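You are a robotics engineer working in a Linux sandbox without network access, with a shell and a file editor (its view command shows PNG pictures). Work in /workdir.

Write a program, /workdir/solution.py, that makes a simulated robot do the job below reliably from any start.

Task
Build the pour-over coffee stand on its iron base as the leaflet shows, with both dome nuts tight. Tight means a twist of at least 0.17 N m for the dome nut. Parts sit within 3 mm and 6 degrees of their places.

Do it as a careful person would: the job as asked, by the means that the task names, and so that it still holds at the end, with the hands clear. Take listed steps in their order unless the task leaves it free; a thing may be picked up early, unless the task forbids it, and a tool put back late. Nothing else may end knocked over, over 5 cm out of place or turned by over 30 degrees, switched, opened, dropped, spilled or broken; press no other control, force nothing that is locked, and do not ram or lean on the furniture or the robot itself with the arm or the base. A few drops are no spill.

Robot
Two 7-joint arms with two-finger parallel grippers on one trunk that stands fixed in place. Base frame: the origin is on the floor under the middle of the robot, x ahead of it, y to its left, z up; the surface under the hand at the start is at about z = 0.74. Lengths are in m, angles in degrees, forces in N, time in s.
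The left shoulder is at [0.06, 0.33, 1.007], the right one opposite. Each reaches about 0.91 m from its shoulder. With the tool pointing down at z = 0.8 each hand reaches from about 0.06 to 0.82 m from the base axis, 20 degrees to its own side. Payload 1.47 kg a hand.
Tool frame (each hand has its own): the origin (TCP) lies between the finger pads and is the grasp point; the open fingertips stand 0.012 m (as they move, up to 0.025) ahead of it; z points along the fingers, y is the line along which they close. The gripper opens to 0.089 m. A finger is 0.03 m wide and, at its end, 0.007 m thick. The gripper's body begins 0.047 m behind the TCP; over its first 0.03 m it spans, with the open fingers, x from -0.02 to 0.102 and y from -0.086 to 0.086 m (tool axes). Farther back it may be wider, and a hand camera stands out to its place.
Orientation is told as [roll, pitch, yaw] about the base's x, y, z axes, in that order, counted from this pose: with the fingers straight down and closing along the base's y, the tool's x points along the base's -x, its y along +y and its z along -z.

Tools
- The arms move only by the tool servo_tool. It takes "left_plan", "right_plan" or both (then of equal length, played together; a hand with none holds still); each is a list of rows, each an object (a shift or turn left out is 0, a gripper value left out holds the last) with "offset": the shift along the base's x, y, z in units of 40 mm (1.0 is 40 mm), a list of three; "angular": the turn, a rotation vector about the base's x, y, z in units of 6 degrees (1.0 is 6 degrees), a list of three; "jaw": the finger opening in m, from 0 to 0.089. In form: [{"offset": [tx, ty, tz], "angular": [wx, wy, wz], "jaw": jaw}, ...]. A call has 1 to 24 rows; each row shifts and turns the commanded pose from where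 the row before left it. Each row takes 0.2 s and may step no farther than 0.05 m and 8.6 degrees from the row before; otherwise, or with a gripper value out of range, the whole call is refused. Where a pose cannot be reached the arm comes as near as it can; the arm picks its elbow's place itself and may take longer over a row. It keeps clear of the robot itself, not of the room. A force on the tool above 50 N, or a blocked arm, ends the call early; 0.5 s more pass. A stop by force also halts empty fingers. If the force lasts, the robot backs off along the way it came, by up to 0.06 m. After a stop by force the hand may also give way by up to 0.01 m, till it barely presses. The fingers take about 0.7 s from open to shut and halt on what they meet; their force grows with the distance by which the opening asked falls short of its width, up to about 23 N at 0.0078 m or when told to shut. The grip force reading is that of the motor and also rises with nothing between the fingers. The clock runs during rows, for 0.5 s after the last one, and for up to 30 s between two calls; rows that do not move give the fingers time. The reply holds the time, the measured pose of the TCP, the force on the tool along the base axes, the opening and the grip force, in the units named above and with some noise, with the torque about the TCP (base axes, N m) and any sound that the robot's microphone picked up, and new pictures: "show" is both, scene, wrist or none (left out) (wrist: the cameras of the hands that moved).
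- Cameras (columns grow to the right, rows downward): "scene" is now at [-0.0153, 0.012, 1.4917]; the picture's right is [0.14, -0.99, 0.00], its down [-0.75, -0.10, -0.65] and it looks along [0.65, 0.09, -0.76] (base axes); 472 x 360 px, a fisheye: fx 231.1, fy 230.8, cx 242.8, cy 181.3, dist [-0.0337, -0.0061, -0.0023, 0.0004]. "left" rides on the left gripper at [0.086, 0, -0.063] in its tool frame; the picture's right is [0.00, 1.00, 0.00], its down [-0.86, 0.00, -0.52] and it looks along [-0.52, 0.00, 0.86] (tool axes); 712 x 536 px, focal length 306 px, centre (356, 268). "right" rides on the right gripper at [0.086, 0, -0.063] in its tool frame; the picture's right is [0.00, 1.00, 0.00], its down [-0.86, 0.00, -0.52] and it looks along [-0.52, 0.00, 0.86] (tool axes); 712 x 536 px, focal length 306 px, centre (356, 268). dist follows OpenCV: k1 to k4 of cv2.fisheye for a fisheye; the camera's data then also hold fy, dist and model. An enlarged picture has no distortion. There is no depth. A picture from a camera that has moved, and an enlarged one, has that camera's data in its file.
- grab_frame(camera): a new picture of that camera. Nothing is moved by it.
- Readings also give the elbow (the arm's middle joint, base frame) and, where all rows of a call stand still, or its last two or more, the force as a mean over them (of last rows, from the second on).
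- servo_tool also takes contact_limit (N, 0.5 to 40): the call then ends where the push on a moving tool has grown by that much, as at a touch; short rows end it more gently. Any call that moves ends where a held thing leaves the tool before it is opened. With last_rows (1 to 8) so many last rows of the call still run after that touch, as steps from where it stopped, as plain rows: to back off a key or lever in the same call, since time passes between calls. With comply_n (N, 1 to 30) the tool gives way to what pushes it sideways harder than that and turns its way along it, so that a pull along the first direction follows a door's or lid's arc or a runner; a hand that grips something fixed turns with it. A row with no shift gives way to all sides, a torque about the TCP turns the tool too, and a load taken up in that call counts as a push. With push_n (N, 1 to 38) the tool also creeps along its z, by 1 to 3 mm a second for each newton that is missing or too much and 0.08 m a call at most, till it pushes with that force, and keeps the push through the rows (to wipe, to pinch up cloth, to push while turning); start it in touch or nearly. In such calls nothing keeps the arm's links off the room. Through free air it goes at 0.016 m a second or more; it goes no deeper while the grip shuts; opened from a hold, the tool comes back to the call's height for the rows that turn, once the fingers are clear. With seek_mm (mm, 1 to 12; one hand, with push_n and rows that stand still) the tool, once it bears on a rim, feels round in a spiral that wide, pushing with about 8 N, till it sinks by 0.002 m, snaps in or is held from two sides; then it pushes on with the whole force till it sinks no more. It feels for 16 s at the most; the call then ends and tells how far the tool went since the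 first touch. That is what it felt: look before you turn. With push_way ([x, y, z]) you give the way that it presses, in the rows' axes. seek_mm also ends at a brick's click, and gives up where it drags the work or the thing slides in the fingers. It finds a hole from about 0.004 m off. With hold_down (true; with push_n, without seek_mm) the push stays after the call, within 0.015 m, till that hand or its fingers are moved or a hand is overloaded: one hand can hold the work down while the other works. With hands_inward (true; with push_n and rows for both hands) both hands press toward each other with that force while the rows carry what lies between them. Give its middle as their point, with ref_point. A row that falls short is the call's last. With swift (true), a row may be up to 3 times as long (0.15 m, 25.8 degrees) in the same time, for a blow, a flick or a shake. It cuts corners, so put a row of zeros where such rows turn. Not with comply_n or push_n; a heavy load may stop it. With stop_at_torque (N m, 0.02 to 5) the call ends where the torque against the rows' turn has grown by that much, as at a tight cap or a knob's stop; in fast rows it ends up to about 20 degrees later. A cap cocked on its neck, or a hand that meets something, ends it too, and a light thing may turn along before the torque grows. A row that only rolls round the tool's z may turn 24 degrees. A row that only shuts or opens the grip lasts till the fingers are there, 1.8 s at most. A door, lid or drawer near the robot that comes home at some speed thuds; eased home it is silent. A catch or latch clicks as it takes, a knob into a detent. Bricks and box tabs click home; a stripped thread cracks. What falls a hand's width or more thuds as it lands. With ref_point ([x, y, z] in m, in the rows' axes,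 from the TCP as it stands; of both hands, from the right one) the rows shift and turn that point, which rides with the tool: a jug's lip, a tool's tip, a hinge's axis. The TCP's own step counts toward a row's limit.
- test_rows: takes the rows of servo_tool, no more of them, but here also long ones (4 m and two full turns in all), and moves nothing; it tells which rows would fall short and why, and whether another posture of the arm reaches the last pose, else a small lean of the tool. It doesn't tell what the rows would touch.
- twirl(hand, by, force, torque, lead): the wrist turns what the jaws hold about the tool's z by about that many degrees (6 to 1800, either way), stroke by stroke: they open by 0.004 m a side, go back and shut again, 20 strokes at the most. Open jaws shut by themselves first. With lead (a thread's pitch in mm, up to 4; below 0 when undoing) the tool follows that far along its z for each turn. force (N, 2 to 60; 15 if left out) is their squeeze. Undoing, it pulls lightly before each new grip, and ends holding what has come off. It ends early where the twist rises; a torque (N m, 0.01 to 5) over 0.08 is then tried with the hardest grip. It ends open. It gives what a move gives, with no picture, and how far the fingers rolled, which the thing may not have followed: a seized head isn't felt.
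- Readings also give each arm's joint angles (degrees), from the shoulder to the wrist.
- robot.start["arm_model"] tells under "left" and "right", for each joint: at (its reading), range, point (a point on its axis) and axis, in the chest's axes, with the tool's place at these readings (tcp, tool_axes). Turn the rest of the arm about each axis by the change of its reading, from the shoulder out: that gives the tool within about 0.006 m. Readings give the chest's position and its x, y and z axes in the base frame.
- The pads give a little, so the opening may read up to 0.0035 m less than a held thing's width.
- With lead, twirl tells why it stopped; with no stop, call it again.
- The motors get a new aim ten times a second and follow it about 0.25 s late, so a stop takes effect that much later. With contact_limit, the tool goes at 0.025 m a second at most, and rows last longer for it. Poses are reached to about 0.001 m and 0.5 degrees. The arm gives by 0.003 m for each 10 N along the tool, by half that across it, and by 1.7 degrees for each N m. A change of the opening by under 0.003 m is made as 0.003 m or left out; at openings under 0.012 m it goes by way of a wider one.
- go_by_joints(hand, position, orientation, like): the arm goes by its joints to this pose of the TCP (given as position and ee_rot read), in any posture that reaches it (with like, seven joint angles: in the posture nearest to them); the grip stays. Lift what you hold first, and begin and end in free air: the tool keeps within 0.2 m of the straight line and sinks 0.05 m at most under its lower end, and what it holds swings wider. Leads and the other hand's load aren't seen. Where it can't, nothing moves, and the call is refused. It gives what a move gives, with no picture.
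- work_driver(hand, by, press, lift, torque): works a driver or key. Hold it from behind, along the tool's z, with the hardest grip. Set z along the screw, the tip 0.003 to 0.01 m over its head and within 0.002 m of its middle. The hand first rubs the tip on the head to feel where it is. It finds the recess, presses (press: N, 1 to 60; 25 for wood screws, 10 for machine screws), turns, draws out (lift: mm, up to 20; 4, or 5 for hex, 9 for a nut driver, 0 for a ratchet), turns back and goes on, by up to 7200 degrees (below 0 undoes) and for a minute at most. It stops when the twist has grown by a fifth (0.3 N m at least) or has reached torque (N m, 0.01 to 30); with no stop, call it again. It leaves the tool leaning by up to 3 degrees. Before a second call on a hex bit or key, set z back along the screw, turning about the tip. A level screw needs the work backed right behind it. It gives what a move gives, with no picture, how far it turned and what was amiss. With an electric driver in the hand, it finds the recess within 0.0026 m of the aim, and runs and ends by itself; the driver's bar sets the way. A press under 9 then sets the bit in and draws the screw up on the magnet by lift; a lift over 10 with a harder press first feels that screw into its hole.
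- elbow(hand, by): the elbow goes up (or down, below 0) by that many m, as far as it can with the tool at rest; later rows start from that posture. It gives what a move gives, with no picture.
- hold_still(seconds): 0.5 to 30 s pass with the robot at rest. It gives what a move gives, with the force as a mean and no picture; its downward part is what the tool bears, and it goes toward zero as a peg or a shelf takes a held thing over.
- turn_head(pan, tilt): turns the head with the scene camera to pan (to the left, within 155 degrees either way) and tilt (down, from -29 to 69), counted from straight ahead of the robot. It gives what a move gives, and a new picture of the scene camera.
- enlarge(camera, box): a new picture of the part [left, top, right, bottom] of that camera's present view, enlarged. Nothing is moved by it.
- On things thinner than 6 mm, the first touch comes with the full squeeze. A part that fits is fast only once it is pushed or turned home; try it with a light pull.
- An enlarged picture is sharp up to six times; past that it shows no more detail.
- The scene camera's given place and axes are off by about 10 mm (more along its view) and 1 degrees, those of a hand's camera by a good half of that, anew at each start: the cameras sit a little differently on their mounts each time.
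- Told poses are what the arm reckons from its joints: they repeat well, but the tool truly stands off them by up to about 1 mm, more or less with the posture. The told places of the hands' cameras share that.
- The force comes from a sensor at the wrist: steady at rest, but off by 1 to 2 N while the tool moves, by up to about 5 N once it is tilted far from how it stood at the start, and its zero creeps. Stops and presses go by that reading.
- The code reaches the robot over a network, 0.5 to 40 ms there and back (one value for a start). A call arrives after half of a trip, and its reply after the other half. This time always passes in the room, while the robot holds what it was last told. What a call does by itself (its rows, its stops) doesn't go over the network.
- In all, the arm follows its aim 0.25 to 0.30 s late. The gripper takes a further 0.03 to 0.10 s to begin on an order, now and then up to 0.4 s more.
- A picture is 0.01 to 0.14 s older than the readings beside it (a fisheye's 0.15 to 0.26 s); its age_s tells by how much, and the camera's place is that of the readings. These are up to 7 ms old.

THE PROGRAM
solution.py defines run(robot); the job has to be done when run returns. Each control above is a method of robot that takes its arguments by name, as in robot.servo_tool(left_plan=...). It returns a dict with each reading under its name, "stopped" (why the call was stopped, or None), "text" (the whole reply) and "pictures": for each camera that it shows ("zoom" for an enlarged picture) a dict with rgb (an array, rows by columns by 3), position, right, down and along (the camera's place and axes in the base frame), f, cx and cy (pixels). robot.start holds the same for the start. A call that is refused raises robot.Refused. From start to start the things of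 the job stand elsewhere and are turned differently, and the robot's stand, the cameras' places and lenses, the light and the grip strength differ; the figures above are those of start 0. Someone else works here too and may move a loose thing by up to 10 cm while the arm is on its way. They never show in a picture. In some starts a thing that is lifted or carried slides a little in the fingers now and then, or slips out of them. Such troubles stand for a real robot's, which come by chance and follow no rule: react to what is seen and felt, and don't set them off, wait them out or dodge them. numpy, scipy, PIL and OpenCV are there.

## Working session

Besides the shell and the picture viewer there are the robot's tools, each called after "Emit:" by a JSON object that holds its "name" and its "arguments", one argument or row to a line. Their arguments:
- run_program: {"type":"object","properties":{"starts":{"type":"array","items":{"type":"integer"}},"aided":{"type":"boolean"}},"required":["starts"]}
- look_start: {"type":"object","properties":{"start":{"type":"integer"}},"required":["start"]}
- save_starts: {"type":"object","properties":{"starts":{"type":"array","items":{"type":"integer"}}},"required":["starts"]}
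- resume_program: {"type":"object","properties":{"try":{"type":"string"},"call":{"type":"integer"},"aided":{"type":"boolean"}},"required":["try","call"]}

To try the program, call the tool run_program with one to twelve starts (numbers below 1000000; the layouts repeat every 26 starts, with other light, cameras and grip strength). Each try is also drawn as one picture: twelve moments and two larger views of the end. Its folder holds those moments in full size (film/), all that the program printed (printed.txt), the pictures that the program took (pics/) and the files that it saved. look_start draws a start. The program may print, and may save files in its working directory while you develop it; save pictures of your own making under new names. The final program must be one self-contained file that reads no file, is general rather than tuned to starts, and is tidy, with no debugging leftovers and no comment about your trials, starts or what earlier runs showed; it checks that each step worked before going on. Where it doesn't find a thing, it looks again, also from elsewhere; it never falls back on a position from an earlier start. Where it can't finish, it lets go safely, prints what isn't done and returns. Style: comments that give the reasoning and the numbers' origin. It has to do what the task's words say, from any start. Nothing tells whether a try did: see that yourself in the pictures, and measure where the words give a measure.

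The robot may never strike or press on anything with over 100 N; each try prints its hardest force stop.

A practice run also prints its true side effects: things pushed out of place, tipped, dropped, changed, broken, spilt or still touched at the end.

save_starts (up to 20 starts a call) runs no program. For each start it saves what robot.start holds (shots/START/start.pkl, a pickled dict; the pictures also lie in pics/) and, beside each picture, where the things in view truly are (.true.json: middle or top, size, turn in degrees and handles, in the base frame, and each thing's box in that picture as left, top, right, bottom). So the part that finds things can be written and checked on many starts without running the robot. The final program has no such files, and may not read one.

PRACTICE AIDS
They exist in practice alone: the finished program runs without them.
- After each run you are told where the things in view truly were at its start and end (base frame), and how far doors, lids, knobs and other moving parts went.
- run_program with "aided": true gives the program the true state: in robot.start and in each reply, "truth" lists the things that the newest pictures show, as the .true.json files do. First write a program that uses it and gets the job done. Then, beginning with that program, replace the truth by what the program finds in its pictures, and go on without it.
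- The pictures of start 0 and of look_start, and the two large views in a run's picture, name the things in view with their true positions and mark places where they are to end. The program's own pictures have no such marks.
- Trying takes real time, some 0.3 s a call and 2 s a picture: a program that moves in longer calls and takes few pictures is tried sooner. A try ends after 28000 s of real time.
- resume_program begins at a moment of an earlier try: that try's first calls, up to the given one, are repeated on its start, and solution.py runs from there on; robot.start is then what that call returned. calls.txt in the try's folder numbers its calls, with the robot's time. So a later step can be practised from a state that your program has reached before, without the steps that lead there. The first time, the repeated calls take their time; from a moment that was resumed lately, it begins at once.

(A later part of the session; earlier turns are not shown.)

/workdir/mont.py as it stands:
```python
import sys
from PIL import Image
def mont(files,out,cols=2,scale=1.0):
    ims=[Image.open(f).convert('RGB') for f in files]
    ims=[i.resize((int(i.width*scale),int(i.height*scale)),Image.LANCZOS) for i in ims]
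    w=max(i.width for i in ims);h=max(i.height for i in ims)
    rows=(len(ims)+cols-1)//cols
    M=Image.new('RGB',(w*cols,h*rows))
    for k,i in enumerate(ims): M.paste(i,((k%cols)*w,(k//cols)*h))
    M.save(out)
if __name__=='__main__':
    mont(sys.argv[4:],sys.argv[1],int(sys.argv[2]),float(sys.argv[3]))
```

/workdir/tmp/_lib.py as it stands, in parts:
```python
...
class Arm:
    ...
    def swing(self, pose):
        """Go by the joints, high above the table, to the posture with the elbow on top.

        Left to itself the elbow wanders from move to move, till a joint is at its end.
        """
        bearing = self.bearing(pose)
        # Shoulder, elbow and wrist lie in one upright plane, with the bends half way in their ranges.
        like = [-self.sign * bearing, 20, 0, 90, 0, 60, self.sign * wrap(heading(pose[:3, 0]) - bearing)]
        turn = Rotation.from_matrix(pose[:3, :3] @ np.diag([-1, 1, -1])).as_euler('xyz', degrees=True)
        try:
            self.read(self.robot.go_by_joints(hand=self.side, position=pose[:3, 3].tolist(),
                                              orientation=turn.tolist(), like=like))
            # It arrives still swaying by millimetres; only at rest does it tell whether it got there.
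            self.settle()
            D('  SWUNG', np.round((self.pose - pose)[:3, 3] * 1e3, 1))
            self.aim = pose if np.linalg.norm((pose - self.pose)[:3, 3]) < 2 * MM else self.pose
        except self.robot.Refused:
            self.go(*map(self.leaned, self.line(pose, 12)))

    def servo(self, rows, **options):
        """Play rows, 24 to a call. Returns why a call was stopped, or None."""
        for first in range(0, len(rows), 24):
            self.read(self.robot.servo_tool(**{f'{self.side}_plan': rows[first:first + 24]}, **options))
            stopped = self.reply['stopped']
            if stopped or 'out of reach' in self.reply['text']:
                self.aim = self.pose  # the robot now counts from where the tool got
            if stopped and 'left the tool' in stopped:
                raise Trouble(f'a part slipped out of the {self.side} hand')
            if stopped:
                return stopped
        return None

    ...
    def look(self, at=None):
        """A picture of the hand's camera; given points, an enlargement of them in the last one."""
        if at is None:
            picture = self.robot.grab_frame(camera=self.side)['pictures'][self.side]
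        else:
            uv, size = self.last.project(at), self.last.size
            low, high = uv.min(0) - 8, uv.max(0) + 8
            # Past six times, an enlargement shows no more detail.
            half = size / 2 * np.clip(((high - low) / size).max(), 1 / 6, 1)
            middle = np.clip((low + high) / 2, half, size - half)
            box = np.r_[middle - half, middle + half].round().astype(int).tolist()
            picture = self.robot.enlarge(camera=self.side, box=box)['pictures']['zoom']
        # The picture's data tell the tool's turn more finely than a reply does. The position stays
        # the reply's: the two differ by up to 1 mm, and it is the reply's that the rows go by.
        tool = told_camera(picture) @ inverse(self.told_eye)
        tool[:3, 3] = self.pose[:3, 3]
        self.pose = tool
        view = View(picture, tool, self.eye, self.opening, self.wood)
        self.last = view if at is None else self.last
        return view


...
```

Emit:
{"name": "run_program", "arguments": {
  "starts": [556464,567157,578006,588018,598030,608043,618055]
}}

```text
start 556464: the program ran to its end; ended at 829 s after 385 calls; force stops 0; side effects: none; picture: runs/071_start556464/film.png
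truly, at the start (base frame, m): iron stand base middle [0.675, 0.021, 0.759], turned -88.0 degrees; walnut post middle [0.776, 0.101, 0.814], turned -92.0 degrees; walnut post middle [0.774, 0.041, 0.814], turned -92.0 degrees; glass beaker middle [0.446, 0.164, 0.786], turned 61.0 degrees; brass bridge middle [0.546, 0.012, 0.758], turned -96.0 degrees; teal dripper middle [0.502, -0.163, 0.773], turned -132.0 degrees; mesh filter middle [0.709, -0.176, 0.772], turned 42.0 degrees; dome nut middle [0.703, 0.254, 0.75], turned -118.0 degrees; dome nut middle [0.569, 0.165, 0.75], turned -106.0 degrees; crank grip middle [0.565, -0.288, 0.758], turned -90.0 degrees; bridge rest middle [0.546, 0.012, 0.747], turned -96.0 degrees; crank nut middle [0.645, -0.278, 0.749], turned -90.0 degrees; mill crank middle [0.565, -0.391, 0.751], turned -90.0 degrees; crank spacer middle [0.645, -0.335, 0.744], turned -90.0 degrees; spoked bearing ring middle [0.725, -0.298, 0.75], turned -90.0 degrees; grind setting ring middle [0.645, -0.4, 0.75], turned -90.0 degrees
truly, at the end (base frame, m): iron stand base middle [0.675, 0.021, 0.759], turned -88.0 degrees; walnut post middle [0.678, -0.055, 0.82], turned -89.0 degrees; walnut post middle [0.672, 0.097, 0.82], turned -90.0 degrees; glass beaker middle [0.675, 0.022, 0.8], turned 32.0 degrees; brass bridge middle [0.674, 0.022, 0.87], turned -88.0 degrees; teal dripper middle [0.674, 0.021, 0.895], turned -84.0 degrees; mesh filter middle [0.674, 0.021, 0.91], turned 29.0 degrees; dome nut middle [0.672, 0.097, 0.884], turned -168.0 degrees; dome nut middle [0.678, -0.055, 0.884], turned 157.0 degrees; brown carton back bottom flap middle [0.436, 0.67, 0.751], turned to 0.0 degrees (shut 90.0, open 0.0); brown carton back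 wall middle [0.525, 0.67, 0.751], turned to 178.0 degrees (shut 90.0, open 0.0); brown carton front bottom flap middle [0.436, 0.81, 0.742], turned to 0.0 degrees (shut 90.0, open 0.0); ring burr middle [0.56, -0.628, 0.75], turned -90.0 degrees; brown carton left bottom flap middle [0.44, 0.84, 0.748], turned to 0.0 degrees (shut 90.0, open 0.0); grounds drawer middle [0.597, -0.725, 0.762], turned -90.0 degrees; brown carton back top flap middle [0.614, 0.67, 0.751], turned to 0.0 degrees (shut 90.0, open 0.0)
truly, parts that move: brown carton back bottom flap turns from 90 (shut) to 0 (open) degrees: 0 at the start, 0 to 0 on the way, 0 at the end; brown carton back wall turns from 90 (shut) to 0 (open) degrees: 178 at the start, 178 to 178 on the way, 178 at the end; brown carton front bottom flap turns from 90 (shut) to 0 (open) degrees: 0 at the start, 0 to 0 on the way, 0 at the end; brown carton left bottom flap turns from 90 (shut) to 0 (open) degrees: 0 at the start, 0 to 0 on the way, 0 at the end; brown carton back top flap turns from 90 (shut) to 0 (open) degrees: 0 at the start, 0 to 0 on the way, 0 at the end; brown carton right top flap turns from 90 (shut) to 0 (open) degrees: -0 at the start, -0 to -0 on the way, -0 at the end; brown carton right bottom flap turns from 90 (shut) to 0 (open) degrees: -0 at the start, -0 to -0 on the way, -0 at the end; brown carton right wall turns from 90 (shut) to 0 (open) degrees: 2 at the start, 2 to 2 on the way, 2 at the end
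Fitting the nut: the nut is not where it was.
The stand is built.

start 567157: the program ran to its end; ended at 791 s after 347 calls; force stops 0; side effects: none; picture: runs/071_start567157/film.png
truly, at the start (base frame, m): iron stand base middle [0.68, 0.035, 0.759], turned -90.0 degrees; walnut post middle [0.775, 0.09, 0.814], turned -90.0 degrees; walnut post middle [0.775, 0.03, 0.814], turned -90.0 degrees; glass beaker middle [0.752, 0.245, 0.786], turned 69.0 degrees; brass bridge middle [0.548, 0.004, 0.758], turned -84.0 degrees; teal dripper middle [0.609, -0.176, 0.773], turned 8.0 degrees; mesh filter middle [0.745, -0.155, 0.772], turned -78.0 degrees; dome nut middle [0.504, 0.24, 0.75], turned 8.0 degrees; dome nut middle [0.663, 0.239, 0.75], turned -56.0 degrees; bridge rest middle [0.548, 0.004, 0.747], turned -84.0 degrees; crank grip middle [0.565, -0.288, 0.758], turned -90.0 degrees; crank nut middle [0.645, -0.278, 0.749], turned -90.0 degrees; crank spacer middle [0.645, -0.335, 0.744], turned -90.0 degrees; mill crank middle [0.565, -0.391, 0.751], turned -90.0 degrees; red tape gun middle [0.569, 0.454, 0.769], turned 10.0 degrees; spoked bearing ring middle [0.725, -0.298, 0.75], turned -90.0 degrees
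truly, at the end (base frame, m): iron stand base middle [0.68, 0.036, 0.759], turned -90.0 degrees; walnut post middle [0.68, 0.112, 0.82], turned -92.0 degrees; walnut post middle [0.68, -0.04, 0.82], turned -92.0 degrees; glass beaker middle [0.681, 0.035, 0.8], turned 19.0 degrees; brass bridge middle [0.68, 0.035, 0.87], turned -90.0 degrees; teal dripper middle [0.679, 0.035, 0.895], turned 100.0 degrees; mesh filter middle [0.68, 0.034, 0.91], turned -78.0 degrees; dome nut middle [0.68, -0.04, 0.884], turned -59.0 degrees; dome nut middle [0.68, 0.112, 0.884], turned -76.0 degrees; brown carton back bottom flap middle [0.436, 0.67, 0.751], turned to 0.0 degrees (shut 90.0, open 0.0); brown carton back wall middle [0.525, 0.67, 0.751], turned to 178.0 degrees (shut 90.0, open 0.0); brown carton front bottom flap middle [0.436, 0.81, 0.742], turned to 0.0 degrees (shut 90.0, open 0.0); ring burr middle [0.56, -0.628, 0.75], turned -90.0 degrees; brown carton left bottom flap middle [0.44, 0.84, 0.748], turned to 0.0 degrees (shut 90.0, open 0.0); grounds drawer middle [0.597, -0.725, 0.762], turned -90.0 degrees; brown carton back top flap middle [0.614, 0.67, 0.751], turned to 0.0 degrees (shut 90.0, open 0.0)
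truly, parts that move: brown carton back bottom flap turns from 90 (shut) to 0 (open) degrees: 0 at the start, 0 to 0 on the way, 0 at the end; brown carton right bottom flap turns from 90 (shut) to 0 (open) degrees: -0 at the start, -0 to -0 on the way, -0 at the end; brown carton back wall turns from 90 (shut) to 0 (open) degrees: 178 at the start, 178 to 178 on the way, 178 at the end; brown carton right wall turns from 90 (shut) to 0 (open) degrees: 2 at the start, 2 to 2 on the way, 2 at the end; brown carton front bottom flap turns from 90 (shut) to 0 (open) degrees: 0 at the start, 0 to 0 on the way, 0 at the end; brown carton left bottom flap turns from 90 (shut) to 0 (open) degrees: 0 at the start, 0 to 0 on the way, 0 at the end; brown carton right top flap turns from 90 (shut) to 0 (open) degrees: -0 at the start, -0 to -0 on the way, -0 at the end; brown carton back top flap turns from 90 (shut) to 0 (open) degrees: 0 at the start, 0 to 0 on the way, 0 at the end
The stand is built.

start 578006: the program ran to its end; ended at 828 s after 373 calls; force stops 0; side effects: none; picture: runs/071_start578006/film.png
truly, at the start (base frame, m): iron stand base middle [0.67, 0.043, 0.759], turned -90.0 degrees; walnut post middle [0.772, 0.073, 0.814], turned -86.0 degrees; walnut post middle [0.776, 0.013, 0.814], turned -86.0 degrees; glass beaker middle [0.444, 0.188, 0.786], turned -141.0 degrees; brass bridge middle [0.554, 0.095, 0.758], turned -89.0 degrees; teal dripper middle [0.614, -0.131, 0.773], turned 18.0 degrees; mesh filter middle [0.739, -0.156, 0.772], turned -85.0 degrees; dome nut middle [0.717, 0.225, 0.75], turned 173.0 degrees; dome nut middle [0.694, 0.175, 0.75], turned -122.0 degrees; bridge rest middle [0.554,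 0.095, 0.747], turned -89.0 degrees; crank grip middle [0.565, -0.288, 0.758], turned -90.0 degrees; crank nut middle [0.645, -0.278, 0.749], turned -90.0 degrees; mill crank middle [0.565, -0.391, 0.751], turned -90.0 degrees; crank spacer middle [0.645, -0.335, 0.744], turned -90.0 degrees; red tape gun middle [0.569, 0.454, 0.769], turned 10.0 degrees; grind setting ring middle [0.645, -0.4, 0.75], turned -90.0 degrees
truly, at the end (base frame, m): iron stand base middle [0.67, 0.043, 0.759], turned -90.0 degrees; walnut post middle [0.669, 0.119, 0.82], turned -2.0 degrees; walnut post middle [0.67, -0.033, 0.82], turned -92.0 degrees; glass beaker middle [0.67, 0.044, 0.8], turned 173.0 degrees; brass bridge middle [0.669, 0.043, 0.87], turned -89.0 degrees; teal dripper middle [0.67, 0.043, 0.895], turned 50.0 degrees; mesh filter middle [0.669, 0.044, 0.91], turned -100.0 degrees; dome nut middle [0.67, -0.033, 0.884], turned 73.0 degrees; dome nut middle [0.669, 0.119, 0.884], turned 108.0 degrees; brown carton back bottom flap middle [0.436, 0.67, 0.751], turned to 0.0 degrees (shut 90.0, open 0.0); brown carton back wall middle [0.525, 0.67, 0.751], turned to 178.0 degrees (shut 90.0, open 0.0); brown carton front bottom flap middle [0.436, 0.81, 0.742], turned to 0.0 degrees (shut 90.0, open 0.0); ring burr middle [0.56, -0.628, 0.75], turned -90.0 degrees; brown carton left bottom flap middle [0.44, 0.84, 0.748], turned to 0.0 degrees (shut 90.0, open 0.0); grounds drawer middle [0.597, -0.725, 0.762], turned -90.0 degrees; brown carton back top flap middle [0.614, 0.67, 0.751], turned to 0.0 degrees (shut 90.0, open 0.0)
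truly, parts that move: brown carton back bottom flap turns from 90 (shut) to 0 (open) degrees: 0 at the start, 0 to 0 on the way, 0 at the end; brown carton right bottom flap turns from 90 (shut) to 0 (open) degrees: -0 at the start, -0 to -0 on the way, -0 at the end; brown carton back wall turns from 90 (shut) to 0 (open) degrees: 178 at the start, 178 to 178 on the way, 178 at the end; brown carton right wall turns from 90 (shut) to 0 (open) degrees: 2 at the start, 2 to 2 on the way, 2 at the end; brown carton front bottom flap turns from 90 (shut) to 0 (open) degrees: 0 at the start, 0 to 0 on the way, 0 at the end; brown carton left bottom flap turns from 90 (shut) to 0 (open) degrees: 0 at the start, 0 to 0 on the way, 0 at the end; brown carton back top flap turns from 90 (shut) to 0 (open) degrees: 0 at the start, 0 to 0 on the way, 0 at the end; brown carton left wall turns from 90 (shut) to 0 (open) degrees: 2 at the start, 2 to 2 on the way, 2 at the end
The stand is built.

start 588018: the program ran to its end; ended at 1870 s after 1063 calls; force stops 0; side effects: none; picture: runs/071_start588018/film.png
truly, at the start (base frame, m): iron stand base middle [0.67, 0.042, 0.759], turned -88.0 degrees; walnut post middle [0.773, 0.021, 0.814], turned -95.0 degrees; walnut post middle [0.768, -0.038, 0.814], turned -95.0 degrees; glass beaker middle [0.402, 0.164, 0.786], turned -125.0 degrees; brass bridge middle [0.505, 0.039, 0.758], turned -92.0 degrees; teal dripper middle [0.508, -0.164, 0.773], turned 64.0 degrees; mesh filter middle [0.692, -0.145, 0.772], turned -97.0 degrees; dome nut middle [0.565, 0.224, 0.75], turned 71.0 degrees; dome nut middle [0.675, 0.2, 0.75], turned -177.0 degrees; bridge rest middle [0.505, 0.039, 0.747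], turned -92.0 degrees; crank grip middle [0.565, -0.288, 0.758], turned -90.0 degrees; red tape gun middle [0.569, 0.454, 0.769], turned 10.0 degrees; crank nut middle [0.645, -0.278, 0.749], turned -90.0 degrees; mill crank middle [0.565, -0.391, 0.751], turned -90.0 degrees; crank spacer middle [0.645, -0.335, 0.744], turned -90.0 degrees; grind setting ring middle [0.645, -0.4, 0.75], turned -90.0 degrees
truly, at the end (base frame, m): iron stand base middle [0.67, 0.042, 0.759], turned -88.0 degrees; walnut post middle [0.673, -0.033, 0.82], turned -90.0 degrees; walnut post middle [0.668, 0.118, 0.82], turned 180.0 degrees; glass beaker middle [0.67, 0.042, 0.8], turned -156.0 degrees; brass bridge middle [0.671, 0.042, 0.87], turned -88.0 degrees; teal dripper middle [0.671, 0.043, 0.895], turned 95.0 degrees; mesh filter middle [0.785, -0.122, 0.772], turned -11.0 degrees; dome nut middle [0.673, -0.033, 0.884], turned 17.0 degrees; dome nut middle [0.669, 0.118, 0.884], turned 85.0 degrees; brown carton back bottom flap middle [0.436, 0.67, 0.751], turned to 0.0 degrees (shut 90.0, open 0.0); brown carton back wall middle [0.525, 0.67, 0.751], turned to 178.0 degrees (shut 90.0, open 0.0); brown carton front bottom flap middle [0.436, 0.81, 0.742], turned to 0.0 degrees (shut 90.0, open 0.0); ring burr middle [0.56, -0.628, 0.75], turned -90.0 degrees; brown carton left bottom flap middle [0.44, 0.84, 0.748], turned to 0.0 degrees (shut 90.0, open 0.0); grounds drawer middle [0.597, -0.725, 0.762], turned -90.0 degrees; brown carton back top flap middle [0.614, 0.67, 0.751], turned to 0.0 degrees (shut 90.0, open 0.0)
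truly, parts that move: brown carton back bottom flap turns from 90 (shut) to 0 (open) degrees: 0 at the start, 0 to 0 on the way, 0 at the end; brown carton back wall turns from 90 (shut) to 0 (open) degrees: 178 at the start, 178 to 178 on the way, 178 at the end; brown carton front bottom flap turns from 90 (shut) to 0 (open) degrees: 0 at the start, 0 to 0 on the way, 0 at the end; brown carton left bottom flap turns from 90 (shut) to 0 (open) degrees: 0 at the start, 0 to 0 on the way, 0 at the end; brown carton back top flap turns from 90 (shut) to 0 (open) degrees: 0 at the start, 0 to 0 on the way, 0 at the end; brown carton right wall turns from 90 (shut) to 0 (open) degrees: 2 at the start, 2 to 2 on the way, 2 at the end; brown carton left wall turns from 90 (shut) to 0 (open) degrees: 2 at the start, 2 to 2 on the way, 2 at the end
Fitting the filter: the filter is not where it was.
Fitting the filter: a part slipped out of the right hand.
Fitting the filter: no hand can get at the filter and its place.
Fitting the filter: no hand can get at the filter and its place.
Fitting the filter: no hand can get at the filter and its place.
Fitting the filter: no hand can get at the filter and its place.
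Fitting the filter: no hand can get at the filter and its place.
Fitting the filter: no hand can get at the filter and its place.
Fitting the filter: no hand can get at the filter and its place.
Fitting the filter: no hand can get at the filter and its place.
Fitting the filter: no hand can get at the filter and its place.
Fitting the filter: no hand can get at the filter and its place.
Fitting the filter: no hand can get at the filter and its place.
Fitting the filter: no hand can get at the filter and its place.
Fitting the filter: no hand can get at the filter and its place.
Giving up: the filter could not be fitted.
Not in place: filter.

start 598030: the program ran to its end; ended at 748 s after 321 calls; force stops 0; side effects: none; picture: runs/071_start598030/film.png
truly, at the start (base frame, m): iron stand base middle [0.651, 0.101, 0.759], turned -90.0 degrees; walnut post middle [0.76, 0.151, 0.814], turned -82.0 degrees; walnut post middle [0.769, 0.092, 0.814], turned -82.0 degrees; glass beaker middle [0.724, 0.27, 0.786], turned -31.0 degrees; brass bridge middle [0.527, 0.07, 0.758], turned -97.0 degrees; teal dripper middle [0.487, -0.107, 0.773], turned -38.0 degrees; mesh filter middle [0.727, -0.075, 0.772], turned 67.0 degrees; dome nut middle [0.572, 0.278, 0.75], turned -107.0 degrees; dome nut middle [0.532, 0.197, 0.75], turned 9.0 degrees; crank grip middle [0.565, -0.238, 0.758], turned -90.0 degrees; bridge rest middle [0.527, 0.07, 0.747], turned -97.0 degrees; crank nut middle [0.645, -0.228, 0.749], turned -90.0 degrees; mill crank middle [0.565, -0.341, 0.751], turned -90.0 degrees; crank spacer middle [0.645, -0.285, 0.744], turned -90.0 degrees; grind setting ring middle [0.645, -0.35, 0.75], turned -90.0 degrees; spoked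 bearing ring middle [0.725, -0.248, 0.75], turned -90.0 degrees
truly, at the end (base frame, m): iron stand base middle [0.651, 0.101, 0.759], turned -90.0 degrees; walnut post middle [0.651, 0.025, 0.82], turned -2.0 degrees; walnut post middle [0.651, 0.177, 0.82], turned -93.0 degrees; glass beaker middle [0.65, 0.101, 0.8], turned -90.0 degrees; brass bridge middle [0.651, 0.101, 0.87], turned -90.0 degrees; teal dripper middle [0.651, 0.101, 0.895], turned 8.0 degrees; mesh filter middle [0.65, 0.101, 0.91], turned 65.0 degrees; dome nut middle [0.651, 0.025, 0.884], turned -161.0 degrees; dome nut middle [0.651, 0.177, 0.884], turned -46.0 degrees; brown carton back bottom flap middle [0.436, 0.72, 0.751], turned to 0.0 degrees (shut 90.0, open 0.0); brown carton back wall middle [0.525, 0.72, 0.751], turned to 178.0 degrees (shut 90.0, open 0.0); ring burr middle [0.56, -0.578, 0.75], turned -90.0 degrees; red tape gun middle [0.569, 0.504, 0.769], turned 10.0 degrees; grounds drawer middle [0.597, -0.675, 0.762], turned -90.0 degrees; brown carton front bottom flap middle [0.436, 0.86, 0.742], turned to 0.0 degrees (shut 90.0, open 0.0); brown carton left bottom flap middle [0.44, 0.89, 0.748], turned to 0.0 degrees (shut 90.0, open 0.0)
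truly, parts that move: brown carton back bottom flap turns from 90 (shut) to 0 (open) degrees: 0 at the start, 0 to 0 on the way, 0 at the end; brown carton back wall turns from 90 (shut) to 0 (open) degrees: 178 at the start, 178 to 178 on the way, 178 at the end; brown carton front bottom flap turns from 90 (shut) to 0 (open) degrees: 0 at the start, 0 to 0 on the way, 0 at the end; brown carton left bottom flap turns from 90 (shut) to 0 (open) degrees: 0 at the start, 0 to 0 on the way, 0 at the end; brown carton right top flap turns from 90 (shut) to 0 (open) degrees: -0 at the start, -0 to -0 on the way, -0 at the end; brown carton back top flap turns from 90 (shut) to 0 (open) degrees: 0 at the start, 0 to 0 on the way, 0 at the end; brown carton right bottom flap turns from 90 (shut) to 0 (open) degrees: -0 at the start, -0 to -0 on the way, -0 at the end; brown carton right wall turns from 90 (shut) to 0 (open) degrees: 2 at the start, 2 to 2 on the way, 2 at the end
The stand is built.

start 608043: the program ran to its end; ended at 837 s after 387 calls; force stops 0; side effects: none; picture: runs/071_start608043/film.png
truly, at the start (base frame, m): iron stand base middle [0.663, 0.022, 0.759], turned -86.0 degrees; walnut post middle [0.763, 0.017, 0.814], turned -90.0 degrees; walnut post middle [0.763, -0.043, 0.814], turned -90.0 degrees; glass beaker middle [0.491, 0.196, 0.786], turned -43.0 degrees; brass bridge middle [0.553, 0.031, 0.758], turned -89.0 degrees; teal dripper middle [0.609, -0.163, 0.773], turned -144.0 degrees; mesh filter middle [0.751, -0.197, 0.772], turned -102.0 degrees; dome nut middle [0.449, 0.073, 0.75], turned -108.0 degrees; dome nut middle [0.393, 0.169, 0.75], turned -114.0 degrees; crank grip middle [0.565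, -0.288, 0.758], turned -90.0 degrees; bridge rest middle [0.553, 0.031, 0.747], turned -89.0 degrees; crank nut middle [0.645, -0.278, 0.749], turned -90.0 degrees; red tape gun middle [0.569, 0.454, 0.769], turned 10.0 degrees; mill crank middle [0.565, -0.391, 0.751], turned -90.0 degrees; crank spacer middle [0.645, -0.335, 0.744], turned -90.0 degrees; spoked bearing ring middle [0.725, -0.298, 0.75], turned -90.0 degrees
truly, at the end (base frame, m): iron stand base middle [0.663, 0.022, 0.759], turned -86.0 degrees; walnut post middle [0.668, -0.054, 0.82], turned -88.0 degrees; walnut post middle [0.658, 0.098, 0.82], turned -179.0 degrees; glass beaker middle [0.664, 0.023, 0.8], turned -86.0 degrees; brass bridge middle [0.664, 0.022, 0.87], turned -86.0 degrees; teal dripper middle [0.663, 0.021, 0.895], turned -125.0 degrees; mesh filter middle [0.663, 0.021, 0.91], turned -82.0 degrees; dome nut middle [0.668, -0.054, 0.884], turned -167.0 degrees; dome nut middle [0.658, 0.098, 0.884], turned -136.0 degrees; brown carton back bottom flap middle [0.436, 0.67, 0.751], turned to 0.0 degrees (shut 90.0, open 0.0); brown carton back wall middle [0.525, 0.67, 0.751], turned to 178.0 degrees (shut 90.0, open 0.0); brown carton front bottom flap middle [0.436, 0.81, 0.742], turned to 0.0 degrees (shut 90.0, open 0.0); ring burr middle [0.56, -0.628, 0.75], turned -90.0 degrees; brown carton left bottom flap middle [0.44, 0.84, 0.748], turned to 0.0 degrees (shut 90.0, open 0.0); grounds drawer middle [0.597, -0.725, 0.762], turned -90.0 degrees; brown carton back top flap middle [0.614, 0.67, 0.751], turned to 0.0 degrees (shut 90.0, open 0.0)
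truly, parts that move: brown carton back bottom flap turns from 90 (shut) to 0 (open) degrees: 0 at the start, 0 to 0 on the way, 0 at the end; brown carton right bottom flap turns from 90 (shut) to 0 (open) degrees: -0 at the start, -0 to -0 on the way, -0 at the end; brown carton back wall turns from 90 (shut) to 0 (open) degrees: 178 at the start, 178 to 178 on the way, 178 at the end; brown carton right wall turns from 90 (shut) to 0 (open) degrees: 2 at the start, 2 to 2 on the way, 2 at the end; brown carton front bottom flap turns from 90 (shut) to 0 (open) degrees: 0 at the start, 0 to 0 on the way, 0 at the end; brown carton left bottom flap turns from 90 (shut) to 0 (open) degrees: 0 at the start, 0 to 0 on the way, 0 at the end; brown carton back top flap turns from 90 (shut) to 0 (open) degrees: 0 at the start, 0 to 0 on the way, 0 at the end
Fitting the nut: the nut is not where it was.
The stand is built.

start 618055: the program ran to its end; ended at 835 s after 380 calls; force stops 0; side effects: none; picture: runs/071_start618055/film.png
truly, at the start (base frame, m): iron stand base middle [0.667, 0.114, 0.759], turned -94.0 degrees; walnut post middle [0.774, 0.221, 0.814], turned -91.0 degrees; walnut post middle [0.773, 0.161, 0.814], turned -91.0 degrees; glass beaker middle [0.7, 0.351, 0.786], turned -79.0 degrees; brass bridge middle [0.515, 0.138, 0.758], turned -94.0 degrees; teal dripper middle [0.493, -0.055, 0.773], turned 125.0 degrees; mesh filter middle [0.714, -0.085, 0.772], turned -112.0 degrees; dome nut middle [0.633, 0.253, 0.75], turned -55.0 degrees; dome nut middle [0.419, 0.17, 0.75], turned -53.0 degrees; crank grip middle [0.565, -0.188, 0.758], turned -90.0 degrees; crank nut middle [0.645, -0.178, 0.749], turned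 -90.0 degrees; mill crank middle [0.565, -0.291, 0.751], turned -90.0 degrees; bridge rest middle [0.515, 0.138, 0.747], turned -94.0 degrees; crank spacer middle [0.645, -0.235, 0.744], turned -90.0 degrees; grind setting ring middle [0.645, -0.3, 0.75], turned -90.0 degrees; spoked bearing ring middle [0.725, -0.198, 0.75], turned -90.0 degrees
truly, at the end (base frame, m): iron stand base middle [0.667, 0.114, 0.759], turned -94.0 degrees; walnut post middle [0.662, 0.038, 0.82], turned -95.0 degrees; walnut post middle [0.672, 0.19, 0.82], turned -96.0 degrees; glass beaker middle [0.666, 0.114, 0.8], turned -146.0 degrees; brass bridge middle [0.667, 0.114, 0.87], turned -93.0 degrees; teal dripper middle [0.667, 0.113, 0.895], turned 120.0 degrees; mesh filter middle [0.667, 0.113, 0.91], turned -114.0 degrees; dome nut middle [0.672, 0.19, 0.884], turned 141.0 degrees; dome nut middle [0.662, 0.038, 0.884], turned -67.0 degrees; brown carton back bottom flap middle [0.436, 0.77, 0.751], turned to 0.0 degrees (shut 90.0, open 0.0); brown carton back wall middle [0.525, 0.77, 0.751], turned to 178.0 degrees (shut 90.0, open 0.0); ring burr middle [0.56, -0.528, 0.75], turned -90.0 degrees; red tape gun middle [0.569, 0.554, 0.769], turned 10.0 degrees; grounds drawer middle [0.597, -0.625, 0.762], turned -90.0 degrees; brown carton front bottom flap middle [0.436, 0.91, 0.742], turned to 0.0 degrees (shut 90.0, open 0.0); brown carton back top flap middle [0.614, 0.77, 0.751], turned to 0.0 degrees (shut 90.0, open 0.0)
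truly, parts that move: brown carton back bottom flap turns from 90 (shut) to 0 (open) degrees: 0 at the start, 0 to 0 on the way, 0 at the end; brown carton back wall turns from 90 (shut) to 0 (open) degrees: 178 at the start, 178 to 178 on the way, 178 at the end; brown carton front bottom flap turns from 90 (shut) to 0 (open) degrees: 0 at the start, 0 to 0 on the way, 0 at the end; brown carton back top flap turns from 90 (shut) to 0 (open) degrees: 0 at the start, 0 to 0 on the way, 0 at the end; brown carton right top flap turns from 90 (shut) to 0 (open) degrees: -0 at the start, -0 to -0 on the way, -0 at the end; brown carton right bottom flap turns from 90 (shut) to 0 (open) degrees: -0 at the start, -0 to -0 on the way, -0 at the end; brown carton right wall turns from 90 (shut) to 0 (open) degrees: 2 at the start, 2 to 2 on the way, 2 at the end
Fitting the dripper: the dripper is not where it was.
The stand is built.
```

```bash
cd /workdir; P=runs/071_start588018/pics; ls $P | grep png | sed -n 70,125p | tr '\n' ' '; sed -n 290,420p runs/071_start588018/calls.txt | tr '\n' ';' | sed 's/servo_tool/sv/g; s/go_by_joints/gj/g; s/grab_frame/GF/g'
```

```text
183_left.png 185_left.png 186_zoom.png 190_left.png 197_left.png 210_left.png 211_zoom.png 215_left.png 217_left.png 218_zoom.png 222_left.png 228_left.png 240_right.png 242_right.png 243_zoom.png 247_right.png 254_right.png 255_zoom.png 277_right.png 278_zoom.png 283_left.png 285_left.png 286_zoom.png 291_left.png 297_left.png 298_zoom.png 320_left.png 321_zoom.png 324_left.png 326_left.png 327_zoom.png 331_left.png 337_left.png 343_left.png 361_left.png 362_zoom.png 366_left.png 367_zoom.png 373_right.png 375_right.png 376_zoom.png 382_right.png 386_right.png 390_right.png 394_right.png 398_right.png 402_right.png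 409_left.png 413_left.png 417_left.png 421_left.png 425_left.png 429_left.png 436_right.png 437_zoom.png 441_right.png 290 721.5 s sv;291 723.3 s sv;292 726.9 s sv;293 728.1 s sv;294 728.1 s GF;295 729.5 s sv;296 733.2 s sv;297 734.2 s sv;298 735.7 s sv;299 735.8 s GF;300 737.0 s sv;301 737.7 s sv;302 741.7 s sv;303 743.3 s sv;304 744.6 s sv;305 746.8 s sv;306 748.2 s sv;307 749.0 s sv;308 751.0 s sv;309 751.8 s sv;310 752.9 s sv;311 754.1 s sv;312 754.9 s sv;313 756.0 s sv;314 758.3 s gj;315 759.1 s sv;316 760.7 s sv;317 760.7 s GF;318 760.7 s enlarge;319 766.3 s gj;320 767.0 s sv;321 768.0 s sv;322 768.0 s GF;323 768.1 s enlarge;324 772.9 s gj;325 773.6 s sv;326 776.4 s gj;327 778.0 s sv;328 778.0 s GF;329 780.2 s sv;330 780.2 s GF;331 780.3 s enlarge;332 781.5 s sv;333 783.1 s sv;334 785.5 s gj;335 786.3 s sv;336 787.9 s sv;337 787.9 s GF;338 790.4 s gj;339 791.1 s sv;340 792.1 s sv;341 792.1 s GF;342 794.5 s gj;343 795.2 s sv;344 796.2 s sv;345 796.2 s GF;346 797.8 s gj;347 798.5 s sv;348 799.5 s sv;349 799.5 s GF;350 801.2 s gj;351 802.0 s sv;352 803.0 s sv;353 803.0 s GF;354 804.6 s gj;355 805.4 s sv;356 806.4 s sv;357 806.4 s GF;358 808.8 s gj;359 809.6 s sv;360 813.2 s gj;361 814.0 s sv;362 815.0 s sv;363 815.0 s GF;364 817.4 s gj;365 818.2 s sv;366 819.2 s sv;367 819.2 s GF;368 821.6 s gj;369 822.3 s sv;370 823.3 s sv;371 823.3 s GF;372 824.9 s gj;373 825.6 s sv;374 826.6 s sv;375 826.6 s GF;376 828.4 s gj;377 829.1 s sv;378 830.1 s sv;379 830.1 s GF;380 831.8 s gj;381 832.5 s sv;382 833.5 s sv;383 833.5 s GF;384 865.9 s gj;385 866.7 s sv;386 868.4 s gj;387 869.2 s sv;388 871.4 s sv;389 871.4 s GF;390 871.4 s enlarge;391 872.2 s sv;392 873.6 s sv;393 875.4 s sv;394 875.4 s GF;395 876.6 s sv;396 878.4 s sv;397 880.2 s sv;398 881.3 s sv;399 882.1 s sv;400 886.7 s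 gj;401 887.4 s sv;402 889.0 s sv;403 889.0 s GF;404 891.5 s gj;405 892.3 s sv;406 893.2 s sv;407 893.3 s GF;408 895.6 s gj;409 896.4 s sv;410 897.4 s sv;411 897.4 s GF;412 898.9 s gj;413 899.7 s sv;414 900.6 s sv;415 900.7 s GF;416 902.4 s gj;417 903.1 s sv;418 904.1 s sv;419 904.1 s GF;420 905.8 s gj;
```

```bash
cd /workdir && P=runs/071_start588018/pics; ls $P | grep png | sed -n 125,140p | tr '\n' ' '; python3 mont.py tmp/a.png 3 0.6 $P/373_right.png $P/375_right.png $P/386_right.png $P/436_right.png $P/441_right.png $(ls $P/*.png | sed -n 127,131p | sed -n '1p;2p;4p;5p')
```

```text
441_right.png 450_right.png 454_right.png 458_right.png 462_right.png 466_right.png 470_right.png 477_left.png 481_left.png 485_left.png 489_left.png 493_left.png 497_left.png 503_left.png 507_left.png 511_left.png 
```

View /workdir/tmp/a.png

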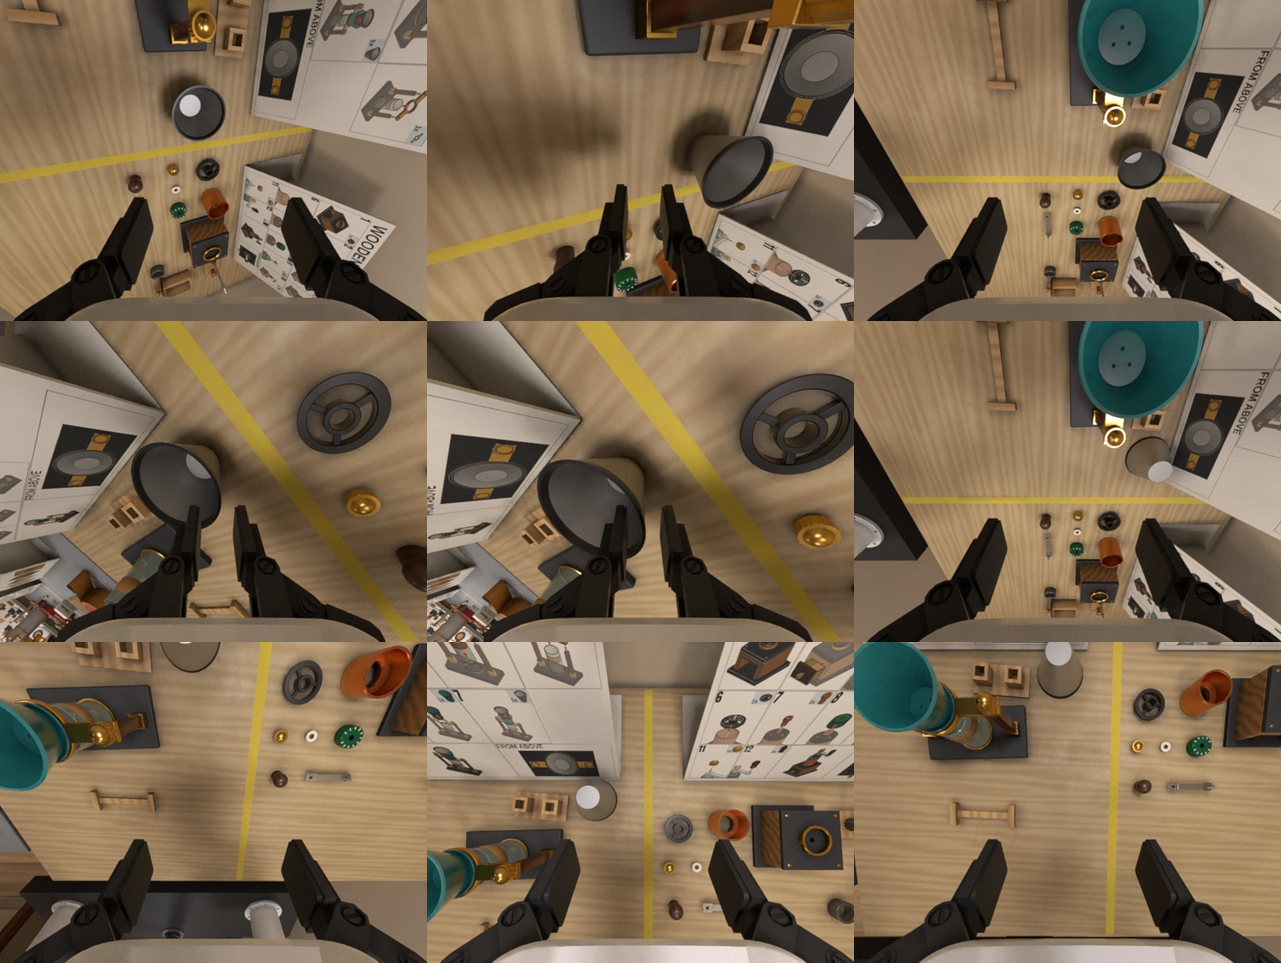

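```bash
cd /workdir && cat tmp/exp7.py; sed -n 84,234p solution.py; sed -n 576,704p solution.py
```

```text
def dev(robot):
    job=Job(robot); job.look_round(); part=job.of_kind('filter')[0]; things=job.others(part)
    spot=free_spots(job.arms,part.pose,job.area,job.arm.table,things)[0]
    at=holds(job.arms,'filter',part.pose,things)
    plan,pose=max(((best_plan(at,holds(job.arms,'filter',spot@s,things),Counter()),spot@s) for s in lying('filter',90)),key=lambda p:p[0].merit)
    t=job.arm.table; job.take(part,plan,False); job.set_aside(shift(z=job.arm.table-t)@pose,plan)
    job.look_again(Seat('post',job.stand[0],shift(),0)); sj=Arm.set_jaw
    def slow(self,o):
        if o: return sj(self,o)
        for w in np.arange(0.077,0.055,-0.003):
            sj(self,float(w)); v=self.look()
            if self.opening>w+0.0012: break
        self.servo([{'offset':[0,0,0]}]*10); self.look()
    Arm.set_jaw=slow
    at={k:v for k,v in holds(job.arms,'filter',part.pose,job.others(part)).items() if k[1]==2}
    plan=best_plan(at,at,Counter()); D('PLAN',plan.merit)
    job.take(part,plan,False); job.arm.rise(0.01,step=0.005); job.arm.look(); job.arm.servo([{'offset':[0,0,0]}]*20); job.arm.look()
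    sj(job.arm,0); job.arm.look();  job.arm.servo([{'offset':[0,0,0]}]*20); job.arm.look()
# ---------------------------------------------------------------- the parts' shapes
# Sizes are in mm, measured on the parts from several calibrated views. A shape is a list of
# convex pieces; its origin lies in the middle of its underside, with z up.
# A cue weighs the relative steps of red, green and blue from outside to inside of an outline;
# relative steps do not depend on the light's brightness or the camera's colour cast.
BRASS = (1.0, 0.0, -1.0)     # more saturated than the wooden table
GOLD = (1.2, 0.0, -0.4)      # a bright brass rim against dark iron or shadow
DARK = (-0.6, -0.3, 0.0)     # iron and black plastic
WALNUT = (0.0, -0.6, -0.3)   # short of green and blue beside wood, iron and brass alike
GREEN = (-1.5, 1.5, 0.0)     # glaze
GLASS = (-4.0, 3.0, 1.0)     # only a tint, hence the high gain
CORK = (1.0, -1.5, -0.5)     # the beaker's band: redder and darker than glass and table
GLARE = (0.0, 0.0, 0.5)      # flat brass that mirrors a lamp
LIGHT = (0.8, 0.0, 0.0)      # a pale floor or wall inside a dark rim
RED = (3.0, -3.8, 0.8)       # walnut alone, and not the tape or a shadow
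GREY = (-1.5, 0.0, 1.5)      # steel mesh, less saturated than the table

# A solid piece hides the outlines of its fellows. A mark is a line drawn on the part; with a
# window, it shows only where it is seen through that opening. Of two cues, either will do.
Piece = namedtuple('Piece', 'corners cues solid window')


def block(half_x, half_y, z0, z1, x=0.0, y=0.0):
    return MM * np.array(list(itertools.product(
        (x - half_x, x + half_x), (y - half_y, y + half_y), {z0, z1})))


def lathe(*profile):
    """The corners of a round body with these (radius, height) pairs."""
    a = np.linspace(0, 2 * np.pi, 48, endpoint=False)
    return MM * np.vstack([np.c_[r * np.cos(a), r * np.sin(a), np.full(len(a), z)]
                           for r, z in profile])


def rounded(corners, radius):
    """The body, grown all round by the radius."""
    ways = np.array([way for way in itertools.product((-1, 0, 1), repeat=3) if any(way)])
    grown = np.vstack(corners[:, None] + MM * radius * ways / np.linalg.norm(ways, axis=1, keepdims=True))
    return grown[ConvexHull(grown).vertices]


def solid(corners, *cues):
    return Piece(corners, np.resize(cues, (2, 3)) if cues else None, True, None)


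def mark(corners, *cues, sign=1, window=None):
    return Piece(corners, sign * np.resize(cues, (2, 3)), False, window)


# The same measures, where the steps need them by name.
SOCKET_X, SOCKET_TOP, PLATE_TOP = 76 * MM, 38 * MM, 14 * MM
POST_WOOD, POST_TOP = 112 * MM, 132 * MM
BEAKER_TOP, BRIDGE_THICK = 92 * MM, 8 * MM

SHAPES = {
    'base': [solid(np.vstack([block(98, 50, 2, 12), block(96.5, 48.5, 0, 14)]), DARK)]
    + [piece for x in (-76, 76) for piece in (
        solid(block(11.35, 11.35, 14, 38, x)),
        mark(block(11.35, 11.35, 38, 38, x), GOLD),
        mark(block(8.35, 8.35, 38, 38, x), GOLD, sign=-1))]
    + [solid(lathe((33.6, 14), (33.6, 20))), mark(lathe((33.6, 20)), GOLD), mark(lathe((31, 20)), GOLD, sign=-1)],
    'post': [solid(rounded(block(6.8, 6.8, 1.2, 110.8), 1.2), WALNUT, BRASS),
             solid(lathe((3, 112), (3, 129), (2, 132))),
             mark(lathe((3, 112), (3, 129), (2, 132)), BRASS)],
    'beaker': [solid(lathe((29, 0), (30, 2), (30, 92)), GLASS, LIGHT)]
    + [mark(lathe((30.1, z)), CORK, np.negative(CORK)) for z in (56, 78)],
    'bridge': [solid(block(87.9, 10.9, 0.1, 7.9), BRASS, GLARE),
               solid(lathe((34, 0), (35, 1), (35, 7), (34, 8)), BRASS, GLARE)],
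    'nut': [solid(lathe((12.2, 0), (12.2, 12.5)), BRASS),
            solid(lathe((10.2, 12.5), (9.4, 15.4), (7.2, 18.4), (3.9, 20.3), (0, 21)), BRASS)],
    # Both cones mirror the table, so their rims and floors are the lines to go by.
    'dripper': [solid(lathe((28.2, 16), (46, 65.4))), solid(lathe((33, 10.5), (33, 13.5))),
                solid(lathe((24.5, 0), (24.5, 10))),
                mark(lathe((45.8, 65.3)), GREEN), mark(lathe((42.5, 66.5)), LIGHT, sign=-1),
                mark(lathe((23.1, 16.2)), LIGHT, window=lathe((42, 66.5)))],
    'filter': [solid(lathe((21.5, 0), (45.8, 64.8))),
               mark(lathe((43, 58.3), (45.8, 64.8)), DARK, np.negative(GREEN)),
               mark(lathe((41, 58.6)), LIGHT, window=lathe((43, 64.8))),
               mark(lathe((20.5, 2.3)), LIGHT, window=lathe((42, 64.8)))],
    # These are only kept clear of. A neighbour's place and the leaflet begin at x = 0.
    'holder': [solid(block(57, 28, 0, 8)), solid(block(47, 17, 8, 32))],
    'rest': [solid(block(59, 6, 0, 5)), solid(block(6, 24, 0, 14, 59)), solid(block(6, 24, 0, 14, -59))],
    'neighbour': [solid(block(200, 600, 0, 60, 225)), solid(block(200, 600, 0, 160, 360))],
    'leaflet': [solid(np.vstack([block(90, 800, 0, 0, 90), block(1, 800, 280, 280, 90)]))],
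}
# A part that has fallen over shows its side, and may lie against any background.
TOPPLED = {
    'post': [solid(SHAPES['post'][0].corners, RED), *SHAPES['post'][1:]],
    'dripper': [solid(piece.corners, GREEN) for piece in SHAPES['dripper'] if piece.solid],
    'filter': [solid(SHAPES['filter'][0].corners, GREY, DARK), SHAPES['filter'][1]],
}
# The cones can also come to rest on their rims.
UPTURNED = {
    'dripper': TOPPLED['dripper'],
    'filter': [TOPPLED['filter'][0], mark(lathe((21.5, 0)), GREY)],
}


def shape_at(kind, pose):
    if kind in UPTURNED and lean(pose) > 135:
        return UPTURNED[kind]
    return TOPPLED[kind] if kind in TOPPLED and lean(pose) > 45 else SHAPES[kind]


OPEN = 0.089  # the gripper's full opening


def tip_ahead(opening):
    """How far the fingertips stand ahead of the TCP: on their 55 mm links, 12 mm open and 25 mm shut."""
    return math.sqrt(0.055 ** 2 - (opening / 2 - 0.009) ** 2) - 0.030


def finger_blocks(opening, sizes=((16, 7, 0, 16), (16, 13, 16, 42), (19, 24, 42, 55), (20, 41, 55, 85))):
    """Both fingers in the tool frame, from the tip to the knuckle.

    Each block has a half width, a thickness, and how far behind the tip it begins and ends.
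    """
    half, tip = opening / 2 / MM, tip_ahead(opening) / MM
    return [block(width, thick / 2, tip - back, tip - front, y=side * (half + thick / 2))
            for side in (-1, 1) for width, thick, front, back in sizes]


def filled(bodies):
    """Points at most 12 mm apart all through the boxes round these bodies."""
    return np.vstack([list(itertools.product(*(np.linspace(a, b, int((b - a) / 0.012) + 2)
                                                for a, b in zip(body.min(0), body.max(0)))))
                      for body in bodies])


@functools.lru_cache(None)
def hand_points(opening, width):
    """The hand in the tool frame, open and shut on this width, as measured with the other hand's camera."""
    tip = tip_ahead(opening) / MM
    body = filled(finger_blocks(opening) + finger_blocks(width)[::4] + [
        block(11, 55 + 0.37 * opening / MM, tip - 90, tip - 55),            # knuckles
        block(26, 54, -85, -47), block(39, 54, -160, -85),                  # body
        block(13, 18, -121, -77, x=-43),                                    # cable box
        block(25, 9, -125, -85, x=55), block(21, 17, -100, -55, x=91),      # bracket and camera
        block(50, 50, -260, -160)])                                         # wrist
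    # The last bend of the arm may stand out to any side.
    return np.vstack([body, lathe((85, -205), (115, -215), (120, -250), (110, -290))])


@functools.lru_cache(None)
def facets(kind):
    """For each solid piece of a shape: its box and the planes of its faces."""
    return [(piece.corners.min(0), piece.corners.max(0),
             np.unique(ConvexHull(piece.corners).equations.round(6), axis=0))
            for piece in SHAPES[kind] if piece.solid]


    def spare_reach(self, pose):
        """The wrist's margin to a stretched arm, a folded one, and the other arm's shoulder.

        From the arm model: the links span 0.649 m at most, and the wrist's middle lies 0.247 m
        behind the TCP and 0.076 m off the tool's axis, on the side toward the shoulder. The robot
        keeps it about 0.3 m from the other shoulder.
        """
        way, other = apply(inverse(pose), [self.shoulder, self.shoulder * [1, -1, 1]]) + [0, 0, 0.247]
        span = math.hypot(math.hypot(way[0], way[1]) - 0.076, way[2])
        return min(0.649 - span, span - 0.17, np.linalg.norm(other) - 0.32)

    def leaned(self, pose, spare=4 * MM):
        """The pose, leaned outward just as far as a stretched arm calls for."""
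        outward = spin(z=self.bearing(pose))[:3, 1]
        for angle in np.arange(0, 30, 0.5):
            leaning = spin(*-angle * outward) @ pose
            leaning[:3, 3] = pose[:3, 3]
            if self.spare_reach(leaning) >= spare:
                return leaning
        return pose

    def bearing(self, pose):
        return heading(pose[:3, 3] - self.shoulder)

    def line(self, goal, count, start=None):
        """Poses from start to goal, turning the way round that spares the wrist's range."""
        start = self.aim if start is None else start
        yaw = wrap(heading(goal[:3, 0]) - heading(start[:3, 0]))
        if abs(yaw) > 45:
            now = self.sign * self.reply[f'{self.side}_joint angles'][6]
            then = now + yaw - self.bearing(goal) + self.bearing(start)
            yaw += wrap(then) - then
        rest, poses = turn_between(start, spin(z=-yaw) @ goal), []
        for t in np.arange(1, count + 1) / count:
            pose = spin(z=yaw * t) @ spin(*rest * t) @ start
            pose[:3, 3] = (1 - t) * start[:3, 3] + t * goal[:3, 3]
            poses.append(pose)
        return poses

    def swing(self, pose):
        """Go by the joints, high above the table, to the posture with the elbow on top.

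        Left to itself the elbow wanders from move to move, till a joint is at its end.
        """
        bearing = self.bearing(pose)
        # Shoulder, elbow and wrist lie in one upright plane, with the bends half way in their ranges.
        like = [-self.sign * bearing, 20, 0, 90, 0, 60, self.sign * wrap(heading(pose[:3, 0]) - bearing)]
        turn = Rotation.from_matrix(pose[:3, :3] @ np.diag([-1, 1, -1])).as_euler('xyz', degrees=True)
        try:
            self.read(self.robot.go_by_joints(hand=self.side, position=pose[:3, 3].tolist(),
                                              orientation=turn.tolist(), like=like))
            # It arrives still swaying by millimetres; only at rest does it tell whether it got there.
            self.settle()
            self.aim = pose if np.linalg.norm((pose - self.pose)[:3, 3]) < 2 * MM else self.pose
        except self.robot.Refused:
            self.go(*map(self.leaned, self.line(pose, 12)))

    def servo(self, rows, **options):
        """Play rows, 24 to a call. Returns why a call was stopped, or None."""
        for first in range(0, len(rows), 24):
            self.read(self.robot.servo_tool(**{f'{self.side}_plan': rows[first:first + 24]}, **options))
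            stopped = self.reply['stopped']
            if stopped or 'out of reach' in self.reply['text']:
                self.aim = self.pose  # the robot now counts from where the tool got
            if stopped and 'left the tool' in stopped:
                raise Trouble(f'a part slipped out of the {self.side} hand')
            if stopped:
                return stopped
        return None

    def follow(self, poses, step=0.03, rest=2, jaw=None, **options):
        """Go through the poses in rows of at most step (m) and 8 degrees, then let the arm settle.

        A row is told in units of 40 mm and 6 degrees.
        """
        rows = []
        for pose in poses:
            way, turn = pose[:3, 3] - self.aim[:3, 3], turn_between(self.aim, pose)
            count = max(1, math.ceil(np.linalg.norm(way) / step - 1e-6), math.ceil(np.linalg.norm(turn) / 8))
            rows += [{'offset': (way / count / 0.04).tolist(), 'angular': (turn / count / 6).tolist()}] * count
            self.aim = pose
        rows += [{'offset': [0, 0, 0]}] * rest
        if jaw is not None:
            rows[0] = {**rows[0], 'jaw': jaw}
        return self.servo(rows, **options)

    def go(self, *poses, rest=2, **options):
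        """A move through free air, which has to arrive."""
        for _ in range(2):
            stopped = self.follow(poses, rest=rest, **options)
            short = np.linalg.norm(self.pose[:3, 3] - poses[-1][:3, 3])
            if stopped:
                raise Trouble(f'the {self.side} arm was {stopped}')
            # The arm sags by up to 2.5 mm, and without rows of rest it is still on its way. At rest it
            # is good to 1 mm sideways; more means that the robot counts from another pose than aim.
            astray = apart(self.aim, poses[-1]) > MM or (rest and apart(self.pose, poses[-1]) > 1.5 * MM)
            if short < (3 if rest else 6) * MM and not astray:
                return
            self.aim, poses = self.pose, poses[-1:]
        if short > 3 * MM:
            raise Trouble(f'the {self.side} arm ended {short / MM:.0f} mm from its aim')

    def rise(self, height, **options):
        self.go(shift(z=height) @ self.aim, **options)

    def feel(self, goal, step, limit=5):
        """Go to the goal, but stop at a touch. Returns whether there was one.

        The motors follow 0.25 s late, so the hand runs on for about one step after a touch.
        """
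        start = self.aim
        stopped = self.follow([goal], step, rest=1, contact_limit=limit)
        if stopped and "row's line" in stopped:
            # The rows now count from the point on their line that the tool got to.
            way = (goal - start)[:3, 3]
            share = (self.pose - start)[:3, 3] @ way / (way @ way)
            self.aim = spin(*share * turn_between(start, goal)) @ start
            self.aim[:3, 3] = start[:3, 3] + share * way
        return bool(stopped)

    def twirl(self, **options):
        """Turn the held nut. Returns why that ended, or None."""
        self.read(self.robot.twirl(hand=self.side, **options))
        self.aim = self.pose
        return self.reply['stopped']

    def settle(self):
        self.servo([{'offset': [0, 0, 0]}])
```

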